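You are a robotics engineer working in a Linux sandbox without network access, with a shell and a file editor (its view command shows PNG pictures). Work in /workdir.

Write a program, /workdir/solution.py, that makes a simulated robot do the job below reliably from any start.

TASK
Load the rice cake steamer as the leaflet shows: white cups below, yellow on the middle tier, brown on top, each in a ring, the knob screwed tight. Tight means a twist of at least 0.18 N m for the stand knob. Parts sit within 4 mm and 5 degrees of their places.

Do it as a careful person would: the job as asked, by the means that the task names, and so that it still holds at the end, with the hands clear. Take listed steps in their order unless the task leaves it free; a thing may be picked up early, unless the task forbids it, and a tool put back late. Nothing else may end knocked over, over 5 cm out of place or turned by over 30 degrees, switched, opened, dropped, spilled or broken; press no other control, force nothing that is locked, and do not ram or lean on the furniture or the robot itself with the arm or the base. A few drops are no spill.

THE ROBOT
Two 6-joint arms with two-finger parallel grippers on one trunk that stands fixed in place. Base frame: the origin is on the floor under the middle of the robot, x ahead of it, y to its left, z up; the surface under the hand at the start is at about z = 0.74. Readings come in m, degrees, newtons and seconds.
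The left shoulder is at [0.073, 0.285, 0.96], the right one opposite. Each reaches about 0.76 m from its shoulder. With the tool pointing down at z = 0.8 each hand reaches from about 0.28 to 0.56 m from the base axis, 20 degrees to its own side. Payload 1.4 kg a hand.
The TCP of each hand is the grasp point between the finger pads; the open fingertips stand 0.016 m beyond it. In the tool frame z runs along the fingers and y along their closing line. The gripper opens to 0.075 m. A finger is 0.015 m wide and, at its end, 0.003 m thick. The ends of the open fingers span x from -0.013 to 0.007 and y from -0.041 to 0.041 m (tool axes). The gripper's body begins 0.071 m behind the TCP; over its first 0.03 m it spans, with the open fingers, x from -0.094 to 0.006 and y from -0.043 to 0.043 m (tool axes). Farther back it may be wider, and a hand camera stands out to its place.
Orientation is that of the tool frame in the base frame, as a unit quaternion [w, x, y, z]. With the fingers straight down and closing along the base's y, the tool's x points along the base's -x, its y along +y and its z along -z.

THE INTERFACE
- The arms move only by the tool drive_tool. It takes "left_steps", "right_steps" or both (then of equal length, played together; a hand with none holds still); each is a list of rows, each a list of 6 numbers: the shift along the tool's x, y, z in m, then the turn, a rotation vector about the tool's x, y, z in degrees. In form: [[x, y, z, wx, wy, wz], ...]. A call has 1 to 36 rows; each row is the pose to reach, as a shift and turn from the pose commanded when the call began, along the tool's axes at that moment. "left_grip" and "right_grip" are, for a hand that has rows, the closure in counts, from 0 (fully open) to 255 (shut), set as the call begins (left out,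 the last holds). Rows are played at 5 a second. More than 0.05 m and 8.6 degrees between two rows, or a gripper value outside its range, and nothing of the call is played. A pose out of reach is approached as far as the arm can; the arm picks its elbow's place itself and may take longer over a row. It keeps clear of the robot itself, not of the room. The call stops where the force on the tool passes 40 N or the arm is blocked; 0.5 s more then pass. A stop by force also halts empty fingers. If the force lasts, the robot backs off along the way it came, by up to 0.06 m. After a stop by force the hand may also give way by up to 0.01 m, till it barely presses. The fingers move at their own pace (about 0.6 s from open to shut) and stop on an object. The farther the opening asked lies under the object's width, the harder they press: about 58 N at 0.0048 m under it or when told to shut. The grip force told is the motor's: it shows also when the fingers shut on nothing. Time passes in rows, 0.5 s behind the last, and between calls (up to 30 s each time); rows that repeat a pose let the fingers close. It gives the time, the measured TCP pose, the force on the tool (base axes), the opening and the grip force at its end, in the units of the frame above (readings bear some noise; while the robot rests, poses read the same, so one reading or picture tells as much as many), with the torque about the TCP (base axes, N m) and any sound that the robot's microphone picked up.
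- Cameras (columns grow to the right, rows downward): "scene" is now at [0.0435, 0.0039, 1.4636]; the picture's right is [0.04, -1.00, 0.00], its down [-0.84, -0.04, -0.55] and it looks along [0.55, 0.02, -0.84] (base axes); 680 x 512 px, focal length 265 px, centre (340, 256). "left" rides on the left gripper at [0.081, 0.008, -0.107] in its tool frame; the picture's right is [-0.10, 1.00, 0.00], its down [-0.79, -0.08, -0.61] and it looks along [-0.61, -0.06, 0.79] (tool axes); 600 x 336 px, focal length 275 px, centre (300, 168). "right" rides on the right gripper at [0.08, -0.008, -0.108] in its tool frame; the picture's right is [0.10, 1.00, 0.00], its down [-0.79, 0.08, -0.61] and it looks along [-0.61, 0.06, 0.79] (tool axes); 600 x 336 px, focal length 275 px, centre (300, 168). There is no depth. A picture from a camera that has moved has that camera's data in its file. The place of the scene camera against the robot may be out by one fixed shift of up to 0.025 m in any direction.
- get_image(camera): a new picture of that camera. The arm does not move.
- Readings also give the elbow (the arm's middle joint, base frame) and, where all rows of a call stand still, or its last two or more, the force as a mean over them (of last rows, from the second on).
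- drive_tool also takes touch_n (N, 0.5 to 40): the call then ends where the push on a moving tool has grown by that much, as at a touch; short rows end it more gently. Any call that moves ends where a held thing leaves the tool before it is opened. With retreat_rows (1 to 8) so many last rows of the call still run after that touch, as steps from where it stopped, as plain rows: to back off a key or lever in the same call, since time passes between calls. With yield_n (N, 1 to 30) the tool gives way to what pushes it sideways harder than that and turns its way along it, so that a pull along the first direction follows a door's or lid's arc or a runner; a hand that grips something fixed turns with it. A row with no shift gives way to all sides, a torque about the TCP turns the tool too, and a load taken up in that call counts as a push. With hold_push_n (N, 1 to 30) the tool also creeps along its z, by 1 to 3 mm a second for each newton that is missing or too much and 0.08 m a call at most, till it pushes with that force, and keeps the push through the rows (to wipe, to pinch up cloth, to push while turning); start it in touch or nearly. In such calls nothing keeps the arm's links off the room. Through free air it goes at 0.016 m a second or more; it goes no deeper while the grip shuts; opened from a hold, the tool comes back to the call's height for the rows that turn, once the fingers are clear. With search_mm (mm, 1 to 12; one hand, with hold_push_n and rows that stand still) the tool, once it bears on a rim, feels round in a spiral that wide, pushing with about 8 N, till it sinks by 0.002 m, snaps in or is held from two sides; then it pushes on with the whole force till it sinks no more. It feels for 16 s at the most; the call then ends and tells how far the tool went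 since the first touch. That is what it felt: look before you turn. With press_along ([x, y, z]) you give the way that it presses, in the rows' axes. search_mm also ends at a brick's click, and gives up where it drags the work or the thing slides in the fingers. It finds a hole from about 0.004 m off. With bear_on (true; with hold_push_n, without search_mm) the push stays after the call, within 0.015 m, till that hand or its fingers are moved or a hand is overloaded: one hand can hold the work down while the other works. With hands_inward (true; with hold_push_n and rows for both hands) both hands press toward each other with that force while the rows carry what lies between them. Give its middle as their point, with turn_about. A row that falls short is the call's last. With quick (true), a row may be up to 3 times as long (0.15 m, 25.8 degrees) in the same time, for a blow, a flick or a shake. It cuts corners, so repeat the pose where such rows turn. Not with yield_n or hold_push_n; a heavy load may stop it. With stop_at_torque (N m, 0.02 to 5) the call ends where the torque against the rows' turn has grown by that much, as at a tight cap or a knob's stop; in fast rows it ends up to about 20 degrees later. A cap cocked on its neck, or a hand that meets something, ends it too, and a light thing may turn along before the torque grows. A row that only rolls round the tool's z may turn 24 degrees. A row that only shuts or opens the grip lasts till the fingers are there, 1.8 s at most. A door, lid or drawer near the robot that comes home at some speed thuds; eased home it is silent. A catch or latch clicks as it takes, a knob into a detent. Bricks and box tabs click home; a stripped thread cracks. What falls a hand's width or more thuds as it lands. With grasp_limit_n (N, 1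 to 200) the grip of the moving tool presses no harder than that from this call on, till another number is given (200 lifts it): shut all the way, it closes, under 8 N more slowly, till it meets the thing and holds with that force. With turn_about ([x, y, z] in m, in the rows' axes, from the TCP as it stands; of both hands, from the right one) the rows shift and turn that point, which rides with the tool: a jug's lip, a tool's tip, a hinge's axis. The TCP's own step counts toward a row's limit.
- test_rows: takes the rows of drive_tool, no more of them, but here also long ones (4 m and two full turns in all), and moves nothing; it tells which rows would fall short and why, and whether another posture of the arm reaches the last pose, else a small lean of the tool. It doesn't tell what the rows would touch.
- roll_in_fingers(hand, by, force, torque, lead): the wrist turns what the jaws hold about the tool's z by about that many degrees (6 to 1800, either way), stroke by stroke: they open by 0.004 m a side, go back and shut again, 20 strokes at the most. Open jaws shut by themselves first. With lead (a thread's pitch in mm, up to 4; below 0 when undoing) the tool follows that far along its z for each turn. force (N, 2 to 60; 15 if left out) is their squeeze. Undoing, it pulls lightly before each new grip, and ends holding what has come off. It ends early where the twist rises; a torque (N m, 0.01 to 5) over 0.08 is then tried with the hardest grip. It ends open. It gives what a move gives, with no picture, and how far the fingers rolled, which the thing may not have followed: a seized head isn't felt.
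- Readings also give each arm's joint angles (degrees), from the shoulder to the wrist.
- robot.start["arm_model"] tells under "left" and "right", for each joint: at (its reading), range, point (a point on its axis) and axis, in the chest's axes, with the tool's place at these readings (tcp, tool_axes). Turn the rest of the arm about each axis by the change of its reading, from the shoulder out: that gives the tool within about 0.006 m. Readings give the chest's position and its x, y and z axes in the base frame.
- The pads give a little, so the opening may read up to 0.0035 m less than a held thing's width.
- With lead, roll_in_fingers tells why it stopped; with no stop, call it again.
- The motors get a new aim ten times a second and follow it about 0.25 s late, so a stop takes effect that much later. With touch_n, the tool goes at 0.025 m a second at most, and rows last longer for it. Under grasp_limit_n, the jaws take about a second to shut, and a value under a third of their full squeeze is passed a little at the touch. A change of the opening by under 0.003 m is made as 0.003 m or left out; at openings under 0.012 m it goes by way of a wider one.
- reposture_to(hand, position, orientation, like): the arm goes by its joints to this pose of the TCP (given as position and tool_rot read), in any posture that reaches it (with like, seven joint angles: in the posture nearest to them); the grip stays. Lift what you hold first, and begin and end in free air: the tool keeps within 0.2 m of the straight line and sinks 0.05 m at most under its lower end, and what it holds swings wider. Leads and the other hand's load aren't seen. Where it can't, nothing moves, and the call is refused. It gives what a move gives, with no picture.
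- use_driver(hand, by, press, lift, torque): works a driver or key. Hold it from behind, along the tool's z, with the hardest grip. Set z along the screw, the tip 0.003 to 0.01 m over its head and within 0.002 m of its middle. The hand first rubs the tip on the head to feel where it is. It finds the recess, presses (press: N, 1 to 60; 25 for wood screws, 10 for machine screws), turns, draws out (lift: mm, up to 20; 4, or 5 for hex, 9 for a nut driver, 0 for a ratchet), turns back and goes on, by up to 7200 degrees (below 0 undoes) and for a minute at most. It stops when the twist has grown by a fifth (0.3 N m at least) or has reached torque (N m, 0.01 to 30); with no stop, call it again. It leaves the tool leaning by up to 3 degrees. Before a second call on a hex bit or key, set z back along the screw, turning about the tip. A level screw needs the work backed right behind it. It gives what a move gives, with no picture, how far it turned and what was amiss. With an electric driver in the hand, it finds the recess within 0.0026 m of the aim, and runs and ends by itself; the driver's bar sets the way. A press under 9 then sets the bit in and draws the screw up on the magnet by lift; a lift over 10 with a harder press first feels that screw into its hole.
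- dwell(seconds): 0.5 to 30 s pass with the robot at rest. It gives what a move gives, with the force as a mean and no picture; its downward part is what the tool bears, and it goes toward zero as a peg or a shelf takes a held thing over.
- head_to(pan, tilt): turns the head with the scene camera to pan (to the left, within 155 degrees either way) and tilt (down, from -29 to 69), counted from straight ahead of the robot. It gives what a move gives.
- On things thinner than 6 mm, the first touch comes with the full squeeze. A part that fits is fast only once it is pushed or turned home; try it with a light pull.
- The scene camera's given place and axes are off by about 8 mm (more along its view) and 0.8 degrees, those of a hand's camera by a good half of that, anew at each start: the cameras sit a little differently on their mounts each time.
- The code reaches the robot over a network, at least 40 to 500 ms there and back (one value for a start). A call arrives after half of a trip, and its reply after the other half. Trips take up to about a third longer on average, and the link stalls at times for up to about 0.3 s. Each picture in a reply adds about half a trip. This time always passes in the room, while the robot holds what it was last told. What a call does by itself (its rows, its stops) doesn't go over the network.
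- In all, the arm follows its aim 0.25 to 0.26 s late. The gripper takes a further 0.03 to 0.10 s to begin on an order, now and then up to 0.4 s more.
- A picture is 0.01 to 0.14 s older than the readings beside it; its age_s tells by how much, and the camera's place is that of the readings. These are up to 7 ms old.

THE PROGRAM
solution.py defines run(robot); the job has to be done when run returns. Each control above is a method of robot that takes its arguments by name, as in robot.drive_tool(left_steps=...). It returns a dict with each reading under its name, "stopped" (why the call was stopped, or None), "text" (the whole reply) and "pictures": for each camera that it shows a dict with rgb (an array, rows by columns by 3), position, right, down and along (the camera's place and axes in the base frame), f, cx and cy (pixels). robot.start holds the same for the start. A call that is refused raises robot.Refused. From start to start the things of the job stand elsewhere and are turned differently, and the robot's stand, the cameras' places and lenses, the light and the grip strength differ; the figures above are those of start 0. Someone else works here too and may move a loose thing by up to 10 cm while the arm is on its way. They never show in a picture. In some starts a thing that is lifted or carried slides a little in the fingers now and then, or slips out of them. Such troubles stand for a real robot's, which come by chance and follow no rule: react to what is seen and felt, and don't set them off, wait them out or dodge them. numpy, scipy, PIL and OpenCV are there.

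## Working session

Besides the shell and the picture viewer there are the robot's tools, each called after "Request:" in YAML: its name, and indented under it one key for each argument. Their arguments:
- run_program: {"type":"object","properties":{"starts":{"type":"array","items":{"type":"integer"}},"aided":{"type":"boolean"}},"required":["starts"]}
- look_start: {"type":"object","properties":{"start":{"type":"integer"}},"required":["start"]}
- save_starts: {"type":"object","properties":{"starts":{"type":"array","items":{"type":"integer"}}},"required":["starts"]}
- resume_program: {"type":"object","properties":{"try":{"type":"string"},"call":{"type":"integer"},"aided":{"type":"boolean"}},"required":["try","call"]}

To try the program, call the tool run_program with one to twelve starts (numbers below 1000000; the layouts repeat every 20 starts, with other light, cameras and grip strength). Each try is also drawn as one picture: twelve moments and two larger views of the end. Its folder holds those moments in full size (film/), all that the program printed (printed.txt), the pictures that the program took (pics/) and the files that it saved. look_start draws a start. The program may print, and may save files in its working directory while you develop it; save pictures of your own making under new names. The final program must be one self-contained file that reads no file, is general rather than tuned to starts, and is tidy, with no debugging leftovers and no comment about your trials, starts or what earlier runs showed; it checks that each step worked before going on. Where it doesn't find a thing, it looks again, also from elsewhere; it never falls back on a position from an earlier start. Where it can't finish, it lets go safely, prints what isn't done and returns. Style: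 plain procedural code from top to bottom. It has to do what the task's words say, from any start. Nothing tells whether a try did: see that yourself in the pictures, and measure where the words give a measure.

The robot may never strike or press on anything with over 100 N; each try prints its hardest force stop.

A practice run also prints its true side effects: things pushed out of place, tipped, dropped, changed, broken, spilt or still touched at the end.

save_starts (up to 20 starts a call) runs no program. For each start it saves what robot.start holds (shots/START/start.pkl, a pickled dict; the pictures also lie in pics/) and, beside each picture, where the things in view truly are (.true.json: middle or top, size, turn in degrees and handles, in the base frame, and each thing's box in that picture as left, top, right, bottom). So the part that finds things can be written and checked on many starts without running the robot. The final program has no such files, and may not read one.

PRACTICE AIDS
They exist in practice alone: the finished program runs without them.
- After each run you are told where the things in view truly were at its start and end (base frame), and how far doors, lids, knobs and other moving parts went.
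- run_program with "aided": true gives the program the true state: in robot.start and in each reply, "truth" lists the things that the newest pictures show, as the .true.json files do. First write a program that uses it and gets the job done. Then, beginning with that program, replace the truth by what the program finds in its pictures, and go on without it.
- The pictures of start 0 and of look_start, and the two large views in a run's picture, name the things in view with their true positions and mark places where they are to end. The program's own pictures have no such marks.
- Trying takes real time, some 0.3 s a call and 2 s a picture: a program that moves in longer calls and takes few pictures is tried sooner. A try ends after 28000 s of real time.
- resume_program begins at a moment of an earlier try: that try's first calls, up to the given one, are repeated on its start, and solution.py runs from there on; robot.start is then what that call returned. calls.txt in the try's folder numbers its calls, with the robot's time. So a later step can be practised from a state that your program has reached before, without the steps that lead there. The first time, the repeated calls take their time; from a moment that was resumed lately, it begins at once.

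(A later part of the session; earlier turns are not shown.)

```bash
cd /workdir; cat parts/40_move.py parts/50_calib.py
```

```text
# ---------------------------------------------------------------- moving

def read_place(reply, hand):
    w, x, y, z = reply[hand + "_tool_rot"]
    return np.array(reply[hand + "_position"]), Rotation.from_quat([x, y, z, w]).as_matrix()


def read_joints(reply, hand):
    """The motors' angles, refined by the finer reading of the TCP's place."""
    p, R = read_place(reply, hand)
    q = np.array(reply[hand + "_joint angles"])[[0, 1, 3, 4, 5, 6]] * [1, 1, 1, 1, -1, -1] + [0, 0, 0, 0, 90, 0]
    if hand == "left":
        q *= [-1, 1, 1, 1, -1, -1]
    places = forward(hand, q + np.vstack([np.zeros(6), 0.01 * np.eye(6)]))[0]
    slopes = (places[1:] - places[0]).T / 0.01
    return q + slopes.T @ np.linalg.solve(slopes @ slopes.T + 1e-6 * np.eye(3), p - places[0])


def new_arm(start, hand):
    q = read_joints(start, hand)
    p, R = forward(hand, q)
    view = make_view(start["pictures"][hand])
    mount = R.T @ (view["p"] - p), R.T @ view["R"]
    return {"hand": hand, "q": q, "aim": q, "aim_known": False, "errors": np.zeros(13), "told_mount": mount,
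            "mount": mount, "lag": np.array([-JOINT_FRICTION, JOINT_FRICTION]), "opening": FULL_OPENING,
            "nudge": 0.8 * np.array([-JOINT_FRICTION, JOINT_FRICTION]), "held": None, "reply": start}


def take_readings(job, reply):
    for hand, arm in job["arms"].items():
        q = read_joints(reply, hand)
        arm["aim"] = arm["aim"] if arm["aim_known"] else q
        arm.update(q=q - JOINT_GIVE * (arm["aim"] - q), opening=reply[hand + "_opening"], reply=reply)


def drive(job, arm, aims, opening=None, **options):
    """Play motor aims as rows. False where the robot cut the call short."""
    hand, aims = arm["hand"], list(aims)
    if opening is not None:
        options[hand + "_grip"] = int(np.clip(round(255 * (1 - opening / FULL_OPENING)), 0, 255))
    while aims:
        p0, R0 = forward(hand, arm["aim"])
        rows, last = [np.zeros(6)], arm["aim"]
        while aims and len(rows) <= 36 and np.linalg.norm(rows[-1][3:]) < 100:
            for share in (1, 0.5, 0.25, 0.1, 0.02):
                aim = last + share * (aims[0] - last)
                p, R = forward(hand, aim)
                row = np.r_[R0.T @ (p - p0), to_rotvec(R0.T @ R)]
                if np.linalg.norm((row - rows[-1])[:3]) < 0.049 and np.linalg.norm((row - rows[-1])[3:]) < 8.5:
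                    break
            if share == 1:
                aims.pop(0)
            rows.append(row)
            last = aim
        reply = job["robot"].drive_tool(**{hand + "_steps": np.array(rows[1:]).tolist()}, **options)
        cut_short = reply["stopped"] or "as far as the arm can" in reply["text"]
        arm.update(aim=last, aim_known=arm["aim_known"] and not cut_short)
        take_readings(job, reply)
        if cut_short:
            return False
    return True


def reset_aim(job, arm):
    """In free air, set the motors' aim to a known value."""
    q = np.clip(arm["q"], JOINT_LOW, JOINT_HIGH)
    p, R = forward(arm["hand"], q)
    x, y, z, w = Rotation.from_matrix(R).as_quat().tolist()
    try:
        reply = job["robot"].reposture_to(hand=arm["hand"], position=p.tolist(), orientation=[w, x, y, z])
    except job["robot"].Refused:
        return
    arm.update(aim=q, aim_known=not reply["stopped"])
    take_readings(job, reply)


def point_slopes(arm, point, q):
    """Where a point of the tool is, and how it moves with each joint."""
    p, R = true_place(arm, q + np.vstack([np.zeros(6), 0.01 * np.eye(6)]))
    places = p + R @ point
    return places[0], (places[1:] - places[0]) / 0.01


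def bearing_aim(arm, q):
    """The motor aims that bear the held thing, or press it down, at the angles q, friction aside."""
    held = arm["held"]
    if held is None:
        return q.copy()
    lift = WEIGHTS[held["kind"]] - held.get("press", 0)
    return q + JOINT_SOFTNESS * lift * np.degrees(point_slopes(arm, held["p"], q)[1][:, 2])


def paced(arm, path):
    """Add rows to a path where the elbow is nearly straight: there the links catch up with the motors only slowly."""
    path = np.vstack([arm["q"], path])
    links = inverse(arm["hand"], *true_place(arm, path))
    bend = np.maximum(np.minimum(path[:, 2], links[:, 2]) - STRAIGHT_ELBOW, 10)
    change = abs(np.diff(links - path, axis=0)).max(1) + abs(np.diff(4.5 / np.sin(np.radians(bend))))
    rows = np.r_[0, np.cumsum(np.maximum(change, 1))]
    times = np.linspace(0, rows[-1], int(rows[-1] + 1.7))[1:]
    return np.stack([np.interp(times, rows, angles) for angles in path.T], 1)


def follow(job, arm, path, opening=None, **options):
    """Follow motor angles, leading each joint by the lag that its friction causes."""
    path = paced(arm, path)
    steps = np.diff(np.vstack([arm["q"], path]), axis=0)
    lead, aims = np.clip(arm["aim"] - bearing_aim(arm, arm["q"]), *arm["lag"]), []
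    for q, step in zip(path, steps):
        lead = np.clip(lead + 6 * step, *arm["lag"])
        aims.append(np.clip(bearing_aim(arm, q) + lead, JOINT_LOW - 1.5, JOINT_HIGH + 1.5))
    done = drive(job, arm, aims + aims[-1:] * 2, opening, **options)
    if done and arm["aim_known"] and arm["held"] is None and np.linalg.norm(steps.sum(0)) > 25:
        lag = np.clip(arm["aim"] - arm["q"], -2.5 * JOINT_FRICTION, 2.5 * JOINT_FRICTION)
        for side, sign in enumerate((-1, 1)):
            slid = (sign * steps[-3:].sum(0) > 0.5) & (sign * lag > 0)
            arm["lag"][side, slid] += 0.25 * (lag - arm["lag"][side])[slid]
    return done


def eased(start, end, rows):
    """Rows from start to end that begin and end gently."""
    pace = np.minimum(np.minimum(np.arange(rows) + 0.7, rows - np.arange(rows) - 0.6), 2.5)
    return start + (np.cumsum(pace) / pace.sum())[:, None] * (end - start)


def travel(job, arm, goal, opening=None):
    """Go to a pose by a clear route, once the other arm is out of the way."""
    other = job["arms"]["left" if arm["hand"] == "right" else "right"]
    if goal is not PARK[arm["hand"]] and not park(job, other):
        return False
    if not arm["aim_known"]:
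        reset_aim(job, arm)
    route = plan_route(job, arm, goal)
    if route is None:
        return False
    stride = 0.042 if arm["held"] is None else 0.032
    legs = [eased(a, b, int(leg_length(a, b) / stride + 2.8)) for a, b in zip(route, route[1:]) if leg_length(a, b) > 0.001]
    polar = np.vstack(legs + [route[-1]])
    return follow(job, arm, joints_for(arm, from_polar(arm["hand"], polar)), opening)


def straight(job, arm, goal, stride=0.012, opening=None):
    """Go to a nearby pose in a straight line."""
    start = true_pose(arm)
    goal = np.r_[goal[:3], start[3] + wrap(goal[3] - start[3]), goal[4:]]
    rows = int(max(np.linalg.norm(goal[:3] - start[:3]) / stride, np.linalg.norm(goal[3:] - start[3:]) / 5) + 2.5)
    return follow(job, arm, joints_for(arm, eased(start, goal, rows)), opening)


def slack(arm):
    """The motor aims that leave every joint where it is, in the middle of its friction."""
    return bearing_aim(arm, arm["q"]) + arm["lag"].mean(0)


def landing(arm, point, q, z):
    """Where a point of the tool comes down to the height z if the shoulder alone lowers the arm."""
    place, slopes = point_slopes(arm, point, q)
    return place if z is None else place + slopes[1] * (z - place[2]) / slopes[1, 2]


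def swung_up(arm, pose, height):
    """The pose from which the shoulder alone lowers the arm by this height to a given pose."""
    q = joints_for(arm, pose)
    q[1] += height / point_slopes(arm, GRIP_POINT, q)[1][1, 2]
    return pose_of(*true_place(arm, q))


def trim(job, arm, point, target, tolerance, sinking=False):
    """Bring a point of the tool over a target with the two wrist joints, each with a run-up against its friction."""
    for attempt in range(10):
        here, *moved = [landing(arm, point, arm["q"] + 0.1 * step, target[2] if sinking else None)[:2]
                        for step in np.vstack([np.zeros(6), np.eye(6)[3:5]])]
        if flat_distance(here, target) < tolerance * (1 + attempt // 3 / 2):
            return True
        slopes = (np.array(moved) - here) / 0.1
        change = np.linalg.solve(slopes.T, target[:2] - here)
        if abs(change).max() > 4.5:
            return False
        joints = 3 + np.flatnonzero(abs(change) * np.linalg.norm(slopes, axis=1) > tolerance / 2)
        way, goal = np.sign(change[joints - 3]), arm["q"][joints] + change[joints - 3]
        side, back, final = (way > 0).astype(int), slack(arm), slack(arm)
        aim = bearing_aim(arm, arm["q"])[joints] + change[joints - 3]
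        back[joints], final[joints] = aim - 1.3 * way + arm["lag"][1 - side, joints], aim + arm["nudge"][side, joints]
        if not drive(job, arm, [back] * 2 + [final] * 3):
            return False
        arm["nudge"][side, joints] += 0.6 * np.clip(goal - arm["q"][joints], -0.7, 0.7)
    return False


def sink(job, arm, point, z, beyond=0.8):
    """Lower the arm by its shoulder alone till a point of the tool is at the height z or rests on something."""
    for push in (beyond, beyond + 1.0):
        place, slopes = point_slopes(arm, point, arm["q"])
        start, shoulder = slack(arm), bearing_aim(arm, arm["q"])[1]
        start[1] = max(arm["aim"][1], shoulder + 0.7 * arm["lag"][1, 1])
        end = np.r_[start[0], shoulder + (z - place[2]) / slopes[1, 2] + arm["lag"][1, 1] + push, start[2:]]
        if not drive(job, arm, list(np.linspace(start, end, 6)) + [end]) or point_slopes(arm, point, arm["q"])[0][2] < z + 0.002:
            break
    return point_slopes(arm, point, arm["q"])[0]


def settle(job, arm):
    """Wait till the arm is at rest."""
    for _ in range(5):
        before = true_place(arm)[0]
        take_readings(job, job["robot"].dwell(seconds=0.5))
        if np.linalg.norm(true_place(arm)[0] - before) < 0.0003:
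            break


def look(job, arm):
    """A picture from the resting hand's camera, placed where that camera really is."""
    settle(job, arm)
    view = make_view(job["robot"].get_image(camera=arm["hand"])["pictures"][arm["hand"]])
    p, R = true_place(arm)
    return dict(view, p=p + R @ arm["mount"][0], R=R @ arm["mount"][1], q=arm["q"])


def look_from_head(job):
    view = make_view(job["robot"].get_image(camera="scene")["pictures"]["scene"])
    return dict(view, p=view["p"] + job["head_error"][:3], R=from_rotvec(job["head_error"][3:]) @ view["R"])


def park(job, arm):
    return np.linalg.norm(true_pose(arm)[:3] - PARK[arm["hand"]][:3]) < 0.03 or travel(job, arm, PARK[arm["hand"]])


# ---------------------------------------------------------------- the table, seen from the head

def table_map(view, z):
    """The picture laid out on the table's grid, as if all that it shows were at height z."""
    X, Y = np.meshgrid(GRID_X, GRID_Y, indexing="ij")
    return sample(view["rgb"], project(view, np.stack([X, Y, np.full(X.shape, z)], -1)))


def map_room(job, view):
    """Find the mat, the foot of the leaflet behind it and the limit to the right."""
    image = cv2.GaussianBlur(table_map(view, MAT_Z), (0, 0), 1)
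    lit = image.mean(2) > 20
    job["cast"] = np.median(warmth(image)[lit & (warmth(image) < np.percentile(warmth(image)[lit], 3) + 0.2)]) + 0.66
    warm = warmth(image) - job["cast"]
    rows, columns = np.nonzero(ndimage.binary_opening((warm < -0.42) & lit, disc(4)))
    if len(rows) < 5000:
        return False
    blue = GRID_X[rows] + 1j * GRID_Y[columns]
    boxes = [(w, np.percentile((blue / w).real, [0.4, 99.6]), np.percentile((blue / w).imag, [0.2, 99.8]))
             for w in np.exp(1j * np.radians(np.arange(-15, 15.1, 0.5)))]
    w, (near, far), (right, left) = min(boxes, key=lambda box: np.ptp(box[1]) * np.ptp(box[2]))
    grid = (GRID_X[:, None] + 1j * GRID_Y) / w
    job["mat"] = np.minimum.reduce([grid.real - near, far - grid.real, grid.imag - right, left - grid.imag])
    job["wall"] = (w * (near + 1j * right)).imag - 0.3
    pale = (abs(warm) < 0.35) & lit & (grid.real > far + 0.02) & (grid.imag > right) & (grid.imag < left)
    pale = ndimage.binary_opening(ndimage.binary_closing(pale, disc(2)), np.ones((8, 35)))
    job["back"] = ndimage.minimum_filter1d(np.where(pale.any(0), GRID_X[pale.argmax(0)], 1.0), 41)
    return True


def on_map(field, p):
    return field[int(np.clip(round((p[0] - GRID_X[0]) / GRID), 0, len(GRID_X) - 1)),
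                 int(np.clip(round((p[1] - GRID_Y[0]) / GRID), 0, len(GRID_Y) - 1))]


def steel_discs(job, view, count):
    """The rough middles of the plates: grey discs on a coloured ground."""
    image = table_map(view, MAT_Z + 0.01)
    grey = ((abs(warmth(image) - job["cast"]) < 0.3) & (image.mean(2) > 0.75 * np.median(image.mean(2)[job["mat"] > 0]))).astype(np.float32)
    inner, outer = np.pad(disc(38), 12).astype(np.float32), disc(50).astype(np.float32)
    outer[np.pad(disc(45), 5) > 0] = 0
    score = cv2.filter2D(grey, -1, inner / inner.sum() - outer / outer.sum()) * (job["mat"] > -0.04)
    middles = []
    while len(middles) < count and score.max() > 0.4:
        i, j = np.unravel_index(score.argmax(), score.shape)
        middles.append(np.array([GRID_X[i], GRID_Y[j], MAT_Z + 0.01]))
        cv2.circle(score, (int(j), int(i)), 70, 0, -1)
    return middles


def post_contrast(view, middle):
    """How clearly a thin bar rises from a plate's middle."""
    foot, tip = project(view, middle + np.outer([0.06, 0.135], UP))
    across = np.array([tip[1] - foot[1], foot[0] - tip[0]]) / np.linalg.norm(tip - foot)
    unit = view["f"] * POST_R / np.linalg.norm(middle + 0.1 * UP - view["p"])
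    strip = sample(view["rgb"], np.linspace(foot, tip, 24)[:, None] + np.outer(np.arange(-12, 13) * unit / 2, across))
    bend = np.linalg.norm(strip[:, 4:-4] - (strip[:, :-8] + strip[:, 8:]) / 2, axis=2)
    return float(np.percentile(bend[:, 4:-4], 30, axis=0).max())


# ---------------------------------------------------------------- calibration

def viewpoint(job, arm, target, distance=0.2, heading=None, tilt=None):
    """A free pose from which the hand's camera sees the target in front of its fingers."""
    hand = arm["hand"]
    toward = bearing(target - SHOULDER[hand])
    grid = np.stack(np.meshgrid(toward + np.arange(-105, 106, 15.0), np.arange(-20, 46, 10.0), [0.0],
                                distance * np.array([1, 1.2, 1.45, 1.75, 2.1])), -1).reshape(-1, 4)
    R = axes_of(np.c_[np.zeros((len(grid), 3)), grid[:, :3]])
    sight = np.array([-0.4, 0, 0.917])
    poses = np.c_[target - (R @ sight) * grid[:, 3:] - R @ arm["mount"][0], grid[:, :3]]
    cost = grid[:, 3] / distance * 60 + abs(grid[:, 1] - (5 if tilt is None else tilt))
    cost += abs(wrap(grid[:, 0] - (true_pose(arm)[3] if heading is None else toward + heading))) * (0.1 if heading is None else 0.6)
    cost += 1.5 * np.maximum(60 - joints_for(arm, poses)[:, 2], 0)
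    fit = (joint_room(arm, poses) > 5) & (np.hypot(*(poses[:, :2] - SHOULDER[hand][:2]).T) > 0.2)
    poses, cost = poses[fit], cost[fit]
    if len(poses):
        fit = clearance(job, arm, poses, body_points(arm), obstacles(job)) > job["doubt"]
        poses, cost = poses[fit], cost[fit]
    return poses[cost.argmin()] if len(poses) else None


def sighting(view, found, **labels):
    """A plate's pose in the camera's axes, weighted by how well it is known."""
    to_camera = np.kron(np.eye(2), view["R"].T)
    cov = to_camera @ found["cov"] @ to_camera.T
    if "hand" in labels:
        cov += np.diag([0.0005] * 3 + [0.002] * 3) ** 2
    return dict(labels, p=view["R"].T @ (found["p"] - view["p"]), R=view["R"].T @ found["R"],
                weight=np.linalg.cholesky(np.linalg.inv(cov)).T)


def adjust(job, head, sightings, mounts, plates):
    """Fit the joints' offsets, the cameras' mounts and the plates' poses to all sightings."""
    def mount_of(hand, x):
        place, axes = job["arms"][hand]["told_mount"]
        return place + x[:3], from_rotvec(x[3:]) @ axes

    def misfit(x):
        arms, head_error, poses = dict(zip(HANDS, x[:38].reshape(2, 19))), x[38:44], x[44:].reshape(-1, 6)
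        rows = []
        for seen in sightings:
            if "hand" in seen:
                p, R = real_forward(seen["hand"], arms[seen["hand"]], seen["q"])
                place, axes = mount_of(seen["hand"], arms[seen["hand"]][13:])
                p, R = p + R @ place, R @ axes
            else:
                p, R = head["p"] + head_error[:3], from_rotvec(head_error[3:]) @ head["R"]
            pose = poses[seen["plate"]]
            plate = from_rotvec([*pose[3:5], 0]) @ turn(2, pose[5])
            plate = plate @ turn(2, 90 * np.round(bearing((plate.T @ R @ seen["R"])[:, 0]) / 90))
            rows.append(seen["weight"] @ np.r_[R.T @ (pose[:3] - p) - seen["p"], cv2.Rodrigues(R.T @ plate @ seen["R"].T)[0][:, 0]])
        for hand, errors in arms.items():
            tips, ahead = np.array([[0.0055, 0.0388, 0.016], [0.0055, -0.0388, 0.016]]), np.array([0.0, 30, 90, 60, 0, 0])
            (place, axes), (seen_place, seen_axes) = mount_of(hand, errors[13:]), mount_of(hand, mounts[hand])
            rows += [(errors[:10] - [0, 0, 0, 0, 0, 0, 0.45, 0.7, 0, 0]) / [1, 0.8, 1, 4, 4, 4, 0.2, 0.3, 0.7, 0.7], errors[16:] / 0.4,
                     (real_forward(hand, errors, ahead)[0] - forward(hand, ahead)[0]) / 0.003,
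                     ((tips - place) @ axes - (tips - seen_place) @ seen_axes).ravel() / 0.0004]
        rows += [head_error / [0.015, 0.015, 0.015, 0.7, 0.7, 0.7],
                 (poses[0, 2:5] - [MAT_Z + STAND_PLATE_H, 0, 0]) / [0.0005, 0.05, 0.05]]
        return np.concatenate(rows)

    start = np.concatenate([np.r_[job["arms"][h]["errors"], mounts[h]] for h in HANDS] + [job["head_error"]]
                           + [np.r_[plate["p"], 0, 0, bearing(plate["R"][:, 0])] for plate in plates])
    scale = np.concatenate([[1] * 10 + [0.003] * 6 + [1] * 3] * 2 + [[0.003] * 3 + [1] * 3] * (1 + len(plates)))
    x = least_squares(misfit, start, x_scale=scale, max_nfev=8).x
    fit = least_squares(misfit, x, x_scale=scale, loss="soft_l1", f_scale=2, max_nfev=8)
    for hand, errors in zip(HANDS, fit.x[:38].reshape(2, 19)):
        job["arms"][hand].update(errors=errors[:13], mount=mount_of(hand, errors[13:]))
    job["head_error"] = fit.x[38:44]
    for plate, pose in zip(plates, fit.x[44:].reshape(-1, 6)):
        plate.update(p=pose[:3], R=from_rotvec([*pose[3:5], 0]) @ turn(2, pose[5]))
    return np.linalg.norm(fit.fun[:6 * len(sightings)].reshape(-1, 6), axis=1)


def calibrate(job):
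    """Find the plates, and use them to learn where the hands and cameras really are."""
    job["head_error"] = np.zeros(6)
    for arm in job["arms"].values():
        park(job, arm)
        arm.update(errors=np.zeros(13), mount=arm["told_mount"])
    head = look_from_head(job)
    middles = steel_discs(job, head, 3) if map_room(job, head) else []
    if len(middles) < 3:
        return False
    middles.sort(key=lambda middle: -post_contrast(head, middle))
    plates, sightings = [], []
    for index, middle in enumerate(middles):
        p = onto_plane(head, project(head, middle), UP * (MAT_Z + (PLATE_THICK if index else STAND_PLATE_H)))
        plates.append({"kind": "tier", "p": p, "R": np.eye(3)})
        seen = find_plate(head, p, reach=0.02)
        if seen:
            sightings.append(sighting(head, seen, plate=index))
            plates[-1]["R"] = seen["R"]
    job.update(top=plates[0], things=plates[1:], doubt=0.035, clutter=[(*plates[0]["p"][:2], 0.03, MAT_Z + 0.17), (0.4, 0.0, 1.0, MAT_Z + 0.05)])
    mounts = {}
    for hand, arm in job["arms"].items():
        views = [make_view(job["robot"].start["pictures"][hand])]
        tour = [(0, -50, 0), (0, 0, 25), (0, 50, 0), (0, 0, -10)] + [(1, -60, 10), (2, 60, -10)] * (hand == "left")
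        for index, heading, tilt in tour:
            pose = viewpoint(job, arm, plates[index]["p"], 0.24, heading, tilt)
            if pose is not None and travel(job, arm, pose):
                views.append(look(job, arm))
                for number, plate in enumerate(plates):
                    seen = find_plate(views[-1], plate["p"], reach=0.08, least=9)
                    if seen:
                        sightings.append(sighting(views[-1], seen, plate=number, hand=hand, q=views[-1]["q"]))
        park(job, arm)
        mounts[hand], contrast = find_mount(arm, views)
        if contrast < 0.1 or sum(seen.get("hand") == hand for seen in sightings) < 2:
            return False
    misses = adjust(job, head, sightings, mounts, plates)
    job.update(doubt=0.022, clutter=[])
    return misses.max() < 12
```

```bash
cd /workdir; cat parts/55_find.py parts/60_plan.py
```

```text
# ---------------------------------------------------------------- finding the loose things

def ground_at(job, p):
    return MAT_Z if on_map(job["mat"], p) > 0 else TABLE_Z


def batter_colour(view, cup):
    """The colour inside a cup, or None where it is no batter's."""
    inside = cup["p"] + np.vstack([circle(r, 0, 12) for r in (0.004, 0.009, 0.014)]) @ cup["R"].T
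    rgb = np.log(sample(view["rgb"], project(view, inside)[None])[0] + 6)
    tints = (rgb[:, :2] - rgb[:, 1:]) * [2, 1]
    gaps = np.linalg.norm(TINTS * [2, 1] - np.median(tints, 0), axis=1)
    uneven = np.percentile(np.linalg.norm(tints - np.median(tints, 0), axis=1), 70)
    return COLOURS[gaps.argmin()] if gaps.min() + 2 * uneven < 0.8 else None


def darkness(view, knobs):
    """How much darker the picture is at each of these places than all round it."""
    def brightness(radius):
        return sample(view["rgb"].max(2) + 5, project(view, knobs[:, None] + circle(radius, -0.012, 10)))

    return 1 - np.percentile(brightness(0.006), 40, axis=1) / np.maximum(np.percentile(brightness(0.034), 35, axis=1), 1)


def resting_poses(job, height):
    """Every pose in which a thing can stand: on the mat, on the table, or leaning over the mat's edge."""
    X, Y = np.meshgrid(GRID_X, GRID_Y, indexing="ij")
    mat, outward = job["mat"], -np.dstack(np.gradient(job["mat"], GRID))
    centres, axes = [], []
    for where, z, slope in ((mat > -0.01, MAT_Z, 0), (mat < -0.01, TABLE_Z, 0), (abs(mat + 0.02) < 0.025, 0.745, 0.38)):
        where &= (mat > -0.2) & (X < job["back"] - 0.02) & (X > 0.16)
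        centres.append(np.c_[X[where], Y[where], np.full(where.sum(), z + height)])
        axes.append(np.c_[slope * outward[where], np.ones(where.sum())])
    axes = np.vstack(axes)
    return np.vstack(centres), axes / np.linalg.norm(axes, axis=1)[:, None]


def in_sight(job, view, points):
    """Which of the points lie in the picture, and neither on a plate nor behind the loaded stand."""
    pixels = project(view, points)
    seen = ((pixels > 8) & (pixels < np.array(view["rgb"].shape[1::-1]) - 8)).all(1)
    for tier in job["things"]:
        if tier["kind"] == "tier":
            seen &= np.hypot(*(points - tier["p"]).T[:2]) > PLATE_R + 0.005
    for z in np.linspace(MAT_Z + 0.025, job["top"]["p"][2] + (CUP_H if job["filled"] else 0.008), 4):
        seen &= np.hypot(*(onto_plane(view, pixels, UP * z) - job["top"]["p"]).T[:2]) > PLATE_R
    return seen


def find_loose(job, view, kind):
    """The cups or knobs that a picture seems to show on the table, the likeliest first."""
    centres, axes = resting_poses(job, CUP_H if kind == "cup" else KNOB_H)
    sight = view["p"] - centres
    seen = in_sight(job, view, centres) & ((sight * axes).sum(1) > 0.3 * np.linalg.norm(sight, axis=1))
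    seen &= np.linalg.norm(sight, axis=1) < (0.45 if "q" in view else 1.5)
    centres, axes, found = centres[seen], axes[seen], []
    marks = np.full(len(centres) + 1, -1.0)
    for i in range(0, len(centres), 8000):
        part = slice(i, min(i + 8000, len(centres)))
        marks[part] = outline_marks(view, kind, centres[part], axes[part], "q" in view, 24)
        if kind == "knob":
            marks[part] *= np.clip(darkness(view, centres[part]) / 0.4, 0, 1)
    for _ in range(22 if kind == "cup" else 4):
        best = marks.argmax()
        if marks[best] < 0.15:
            break
        marks[:-1][np.hypot(*(centres - centres[best]).T[:2]) < 0.04] = -1
        thing = fit_outline(view, kind, centres[best], axes_along(axes[best]), 0.003, 3 if axes[best, 2] > 0.99 else 8)
        thing["colour"] = batter_colour(view, thing) if kind == "cup" else None
        if thing["colour"] or kind == "knob":
            found.append(thing)
    return sorted(found, key=lambda thing: -thing["mark"])


def loose(job, kind, colour=None):
    return [thing for thing in job["things"] if thing["kind"] == kind and colour in (None, thing.get("colour"))]


def forget(job, thing):
    job["things"] = [other for other in job["things"] if other is not thing]


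def cups_left(job, colour):
    """How many cups of a colour have yet to go on the stand."""
    level = COLOURS.index(colour)
    return 0 if level < job["level"] else 4 - len(job["filled"]) * (level == job["level"])


def missing(job):
    """What has yet to go on the stand and is not listed on the table."""
    cups = [colour for colour in COLOURS if len(loose(job, "cup", colour)) < cups_left(job, colour)]
    return cups + ["knob"] * (not loose(job, "knob")) + ["tier"] * (len(loose(job, "tier")) < 2 - job["level"])


def notice(job, view, kinds=("cup",)):
    """Bring the list of loose things up to date with a picture. True if it shows one that was not listed there."""
    fresh = False
    for kind in kinds:
        for seen in find_loose(job, view, kind):
            near = [thing for thing in job["things"] if thing["kind"] != "tier" and flat_distance(thing["p"], seen["p"]) < 0.03]
            if seen["mark"] < SURE or (kind == "knob" and (near or loose(job, "knob"))):
                continue
            fresh |= not near or flat_distance(near[0]["p"], seen["p"]) > 0.015
            if near and near[0]["kind"] == kind:
                near[0].update(p=seen["p"], R=seen["R"])
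            else:
                job["things"].append(seen)
    return fresh


def notice_tier(job, view, place):
    """List a tier that a close picture shows near a place, unless it is listed already."""
    for reach in (0.04, 0.11):
        seen = find_plate(view, np.r_[place[:2], MAT_Z], reach=reach, spread=[0.05, 0.05, 0.01], least=9)
        if seen and seen["p"][2] < MAT_Z + 0.015 and all(flat_distance(seen["p"], plate["p"]) > 0.1 for plate in [job["top"]] + loose(job, "tier")):
            job["things"].append({"kind": "tier", "p": seen["p"], "R": seen["R"]})


def look_at(job, target, distance=0.22, heading=None, tilt=None):
    """A close picture of a place from the nearer hand that can see it, or None."""
    for hand in sorted(HANDS, key=lambda hand: flat_distance(SHOULDER[hand], target)):
        pose = viewpoint(job, job["arms"][hand], target, distance, heading, tilt)
        if pose is not None and travel(job, job["arms"][hand], pose, FULL_OPENING):
            return look(job, job["arms"][hand])
    return None


def search_places(job):
    """Places all over the mat and along its edges, those beyond the other cups first."""
    X, Y = np.meshgrid(GRID_X[30::65], GRID_Y[30::80], indexing="ij")
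    near = (job["mat"][30::65, 30::80] > -0.09) & (X < job["back"][30::80])
    middle = np.mean([thing["p"] for thing in job["things"] if thing["kind"] != "tier"] or [job["top"]["p"]], 0) + [0.2, 0, 0]
    return sorted(np.c_[X[near], Y[near], np.full(near.sum(), MAT_Z + 0.02)], key=lambda p: flat_distance(p, middle))


def see_top(job, view):
    """Correct the top plate's pose by a picture. False if the picture does not show enough of it."""
    top = job["top"]
    for reach, spread, holes in ((0.012, 0.003, 5), (0.11, 0.03, 9)):
        seen = find_plate(view, top["p"], top["R"], reach, [spread, spread, 0.0015], 0.7, holes)
        if seen and abs(seen["p"][2] - top["p"][2]) < 0.006 and (seen["holes"] >= 9 or abs(bearing((top["R"].T @ seen["R"])[:, 0])) < 3):
            top.update(p=seen["p"], R=turn(2, bearing(seen["R"][:, 0])))
            return True
    return False


def find_stand(job, arm):
    """Look for the stand from high up all round its last place, without tilting what the hand holds."""
    heading, tilt, side = to_polar(arm["hand"], true_pose(arm))[3:] if arm["held"] else np.zeros(3)
    places = np.r_[job["top"]["p"][:2], 0.975] + np.vstack([circle(0.09, 0, 5), circle(0.19, 0, 7)])
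    poses = [np.r_[p, bearing(p - SHOULDER[arm["hand"]]) + heading, tilt, side] for p in places]
    poses.sort(key=lambda pose: flat_distance(pose[:3] + axes_of(pose) @ [-0.08, 0, 0.16], job["top"]["p"]))
    found, clutter = False, job["clutter"]
    job["clutter"] = clutter + [(*job["top"]["p"][:2], 0.11, POST_TOP)]
    for pose in poses:
        if not found and joint_room(arm, pose) > 2 and travel(job, arm, pose):
            found = see_top(job, look(job, arm))
    job["clutter"] = clutter
    return found


def survey(job):
    """List the loose things anew: from the head, and from the hands for whatever the head does not show."""
    for arm in job["arms"].values():
        park(job, arm)
    head = look_from_head(job)
    if job["surveys"] and not see_top(job, head):
        find_stand(job, job["arms"][min(HANDS, key=lambda hand: flat_distance(SHOULDER[hand], job["top"]["p"]))])
    discs = [p for p in steel_discs(job, head, 3) if flat_distance(p, job["top"]["p"]) > 0.13]
    former = [thing["p"] for thing in job["things"]]
    job.update(things=[tier for tier in loose(job, "tier") if any(flat_distance(p, tier["p"]) < 0.02 for p in discs)],
               stale=False, surveys=job["surveys"] + 1, clutter=[(0.4, 0.0, 1.0, MAT_Z + 0.05)])
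    notice(job, head, ("cup", "knob"))
    likely = [p for p in discs * ("tier" in missing(job)) + former if all(flat_distance(p, thing["p"]) > 0.025 for thing in job["things"])]
    for count, place in enumerate(likely + 2 * search_places(job), job["surveys"]):
        view = look_at(job, place, heading=(-60, 0, 60)[count % 3], tilt=-10) if missing(job) else None
        if view is not None:
            if "tier" in missing(job):
                notice_tier(job, view, place)
            notice(job, view, ("cup", "knob"))
    job["clutter"] = []
    return not missing(job)


# ---------------------------------------------------------------- choosing a grip

def pose_at(point, angles, tool_point=GRIP_POINT):
    """The poses with these angles that put a point of the tool at a point of the room."""
    angles = np.asarray(angles, float)
    R = axes_of(np.concatenate([np.zeros(angles.shape), angles], -1))
    return np.concatenate([point - R @ tool_point, angles], -1)


def rate_poses(job, arm, poses, opening, skip=None, lift=HOVER):
    """A mark for each working pose, from its room to move and its gap to other things; under 0 is unfit."""
    marks, points, cylinders = np.full(len(poses), -9.0), hand_points(arm["hand"], opening), obstacles(job, skip)
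    room = np.minimum(joint_room(arm, poses), joint_room(arm, raised(poses, lift)) + 1)
    fit, tips = room > 0, points[:, 2] > -0.005
    if fit.any():
        gap = np.minimum(clearance(job, arm, poses[fit], points[~tips], cylinders),
                         clearance(job, arm, raised(poses[fit], 0.008), points[tips], cylinders))
        marks[fit] = np.minimum(np.minimum(room[fit] / 10, 1), np.minimum((gap - 0.002) / 0.01, 1))
    return marks


def grip_table(job, arm, point, opening, skip=None, lift=HOVER):
    """Poses that grip at a point, and their marks, in rows of one tilt and columns of one heading."""
    tilt, heading = np.meshgrid(TILTS, HEADINGS, indexing="ij")
    poses = pose_at(point, np.dstack([bearing(point - SHOULDER[arm["hand"]]) + heading, tilt, 0 * tilt]))
    marks = rate_poses(job, arm, poses.reshape(-1, 6), opening, skip, lift).reshape(tilt.shape)
    return poses, marks * np.where(marks > 0, 1 - abs(heading) / 900 - abs(tilt - 5) / 150 - 0.3 * (tilt > 35), 1)


def best_grips(job, arm, point, kind, thing=None, lift=HOVER):
    """For each tilt, the best pose for taking or leaving a thing that is gripped at this point, and its mark."""
    poses, marks = grip_table(job, arm, point, OPENINGS[kind], thing, lift)
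    if thing is not None:
        marks = np.minimum(marks, 2.2 - 10 * abs(axes_of(poses)[..., 1] @ thing["R"][:, 2]))
    return poses[np.arange(len(TILTS)), marks.argmax(1)], marks.max(1)


def grip_place(thing):
    return thing["p"] + GRIP_HEIGHTS[thing["kind"]] * thing["R"][:, 2]


def standing_grip(kind, spot):
    """Where a thing is gripped that stands upright on a spot."""
    return spot + UP * (HEIGHTS[kind] + GRIP_HEIGHTS[kind])


def best_pair(takes, leaves):
    """The mark of the best tilt for taking a thing and leaving it, and the angles for both."""
    marks = np.minimum(takes[1], leaves[1])
    return marks.max(), takes[0][marks.argmax(), 3:], leaves[0][marks.argmax(), 3:]


def free_spots(job, near, radius, count):
    """Clear places of some radius on the mat, the nearest to a given place first."""
    X, Y = np.meshgrid(GRID_X[::12], GRID_Y[::12], indexing="ij")
    room = job["mat"][::12, ::12] - 0.012
    for x, y, size, _ in obstacles(job):
        room = np.minimum(room, np.hypot(X - x, Y - y) - size - 0.02)
    spots = np.c_[X[room > radius], Y[room > radius], np.full((room > radius).sum(), MAT_Z)]
    return sorted(spots, key=lambda spot: flat_distance(spot, near))[:count]


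def plan_move(job, things, seats):
    """The best move of one of these things to one of the seats {name: place}, or to a stop on the mat, or None.

    It is (arm, thing, angles to take it, angles to leave it, the seat's name or None, the place).
    """
    if not things:
        return None
    kind, arms = things[0]["kind"], job["arms"]
    takes = {(hand, i): best_grips(job, arms[hand], grip_place(thing), kind, thing) for hand in HANDS for i, thing in enumerate(things)}
    leaves = {(hand, name): best_grips(job, arms[hand], standing_grip(kind, seat), kind, lift=0.035) for hand in HANDS for name, seat in seats.items()}
    ease = {name: max(leaves[hand, name][1].max() for hand in HANDS) for name in seats}
    options = []
    for (hand, i), take in takes.items():
        for name, seat in seats.items():
            mark, first, last = best_pair(take, leaves[hand, name])
            if mark > max(0.1, min(0.45, 0.8 * ease[name], 0.8 * max(takes[h, i][1].max() for h in HANDS))) and lean(things[i]["R"]) < 14:
                options.append((mark - 1.5 * ease[name] - 0.5 * things[i].get("misses", 0), (arms[hand], things[i], first, last, name, seat)))
    for spot in [] if options else free_spots(job, np.array([0.42, 0.02]), CUP_R, 40):
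        there = {hand: best_grips(job, arms[hand], standing_grip(kind, spot), kind) for hand in HANDS}
        onward = max(best_pair(there[hand], leave)[0] for (hand, _), leave in leaves.items())
        for (hand, i), take in takes.items():
            mark, first, last = best_pair(take, there[hand])
            if min(mark, onward) > 0:
                options.append((min(mark, onward) + 0.2 * (mark + onward) - 0.3 * things[i].get("misses", 0), (arms[hand], things[i], first, last, None, spot)))
        if options and max(option[0] for option in options) > 0.95:
            break
    return max(options, key=lambda option: option[0])[1] if options else None
```

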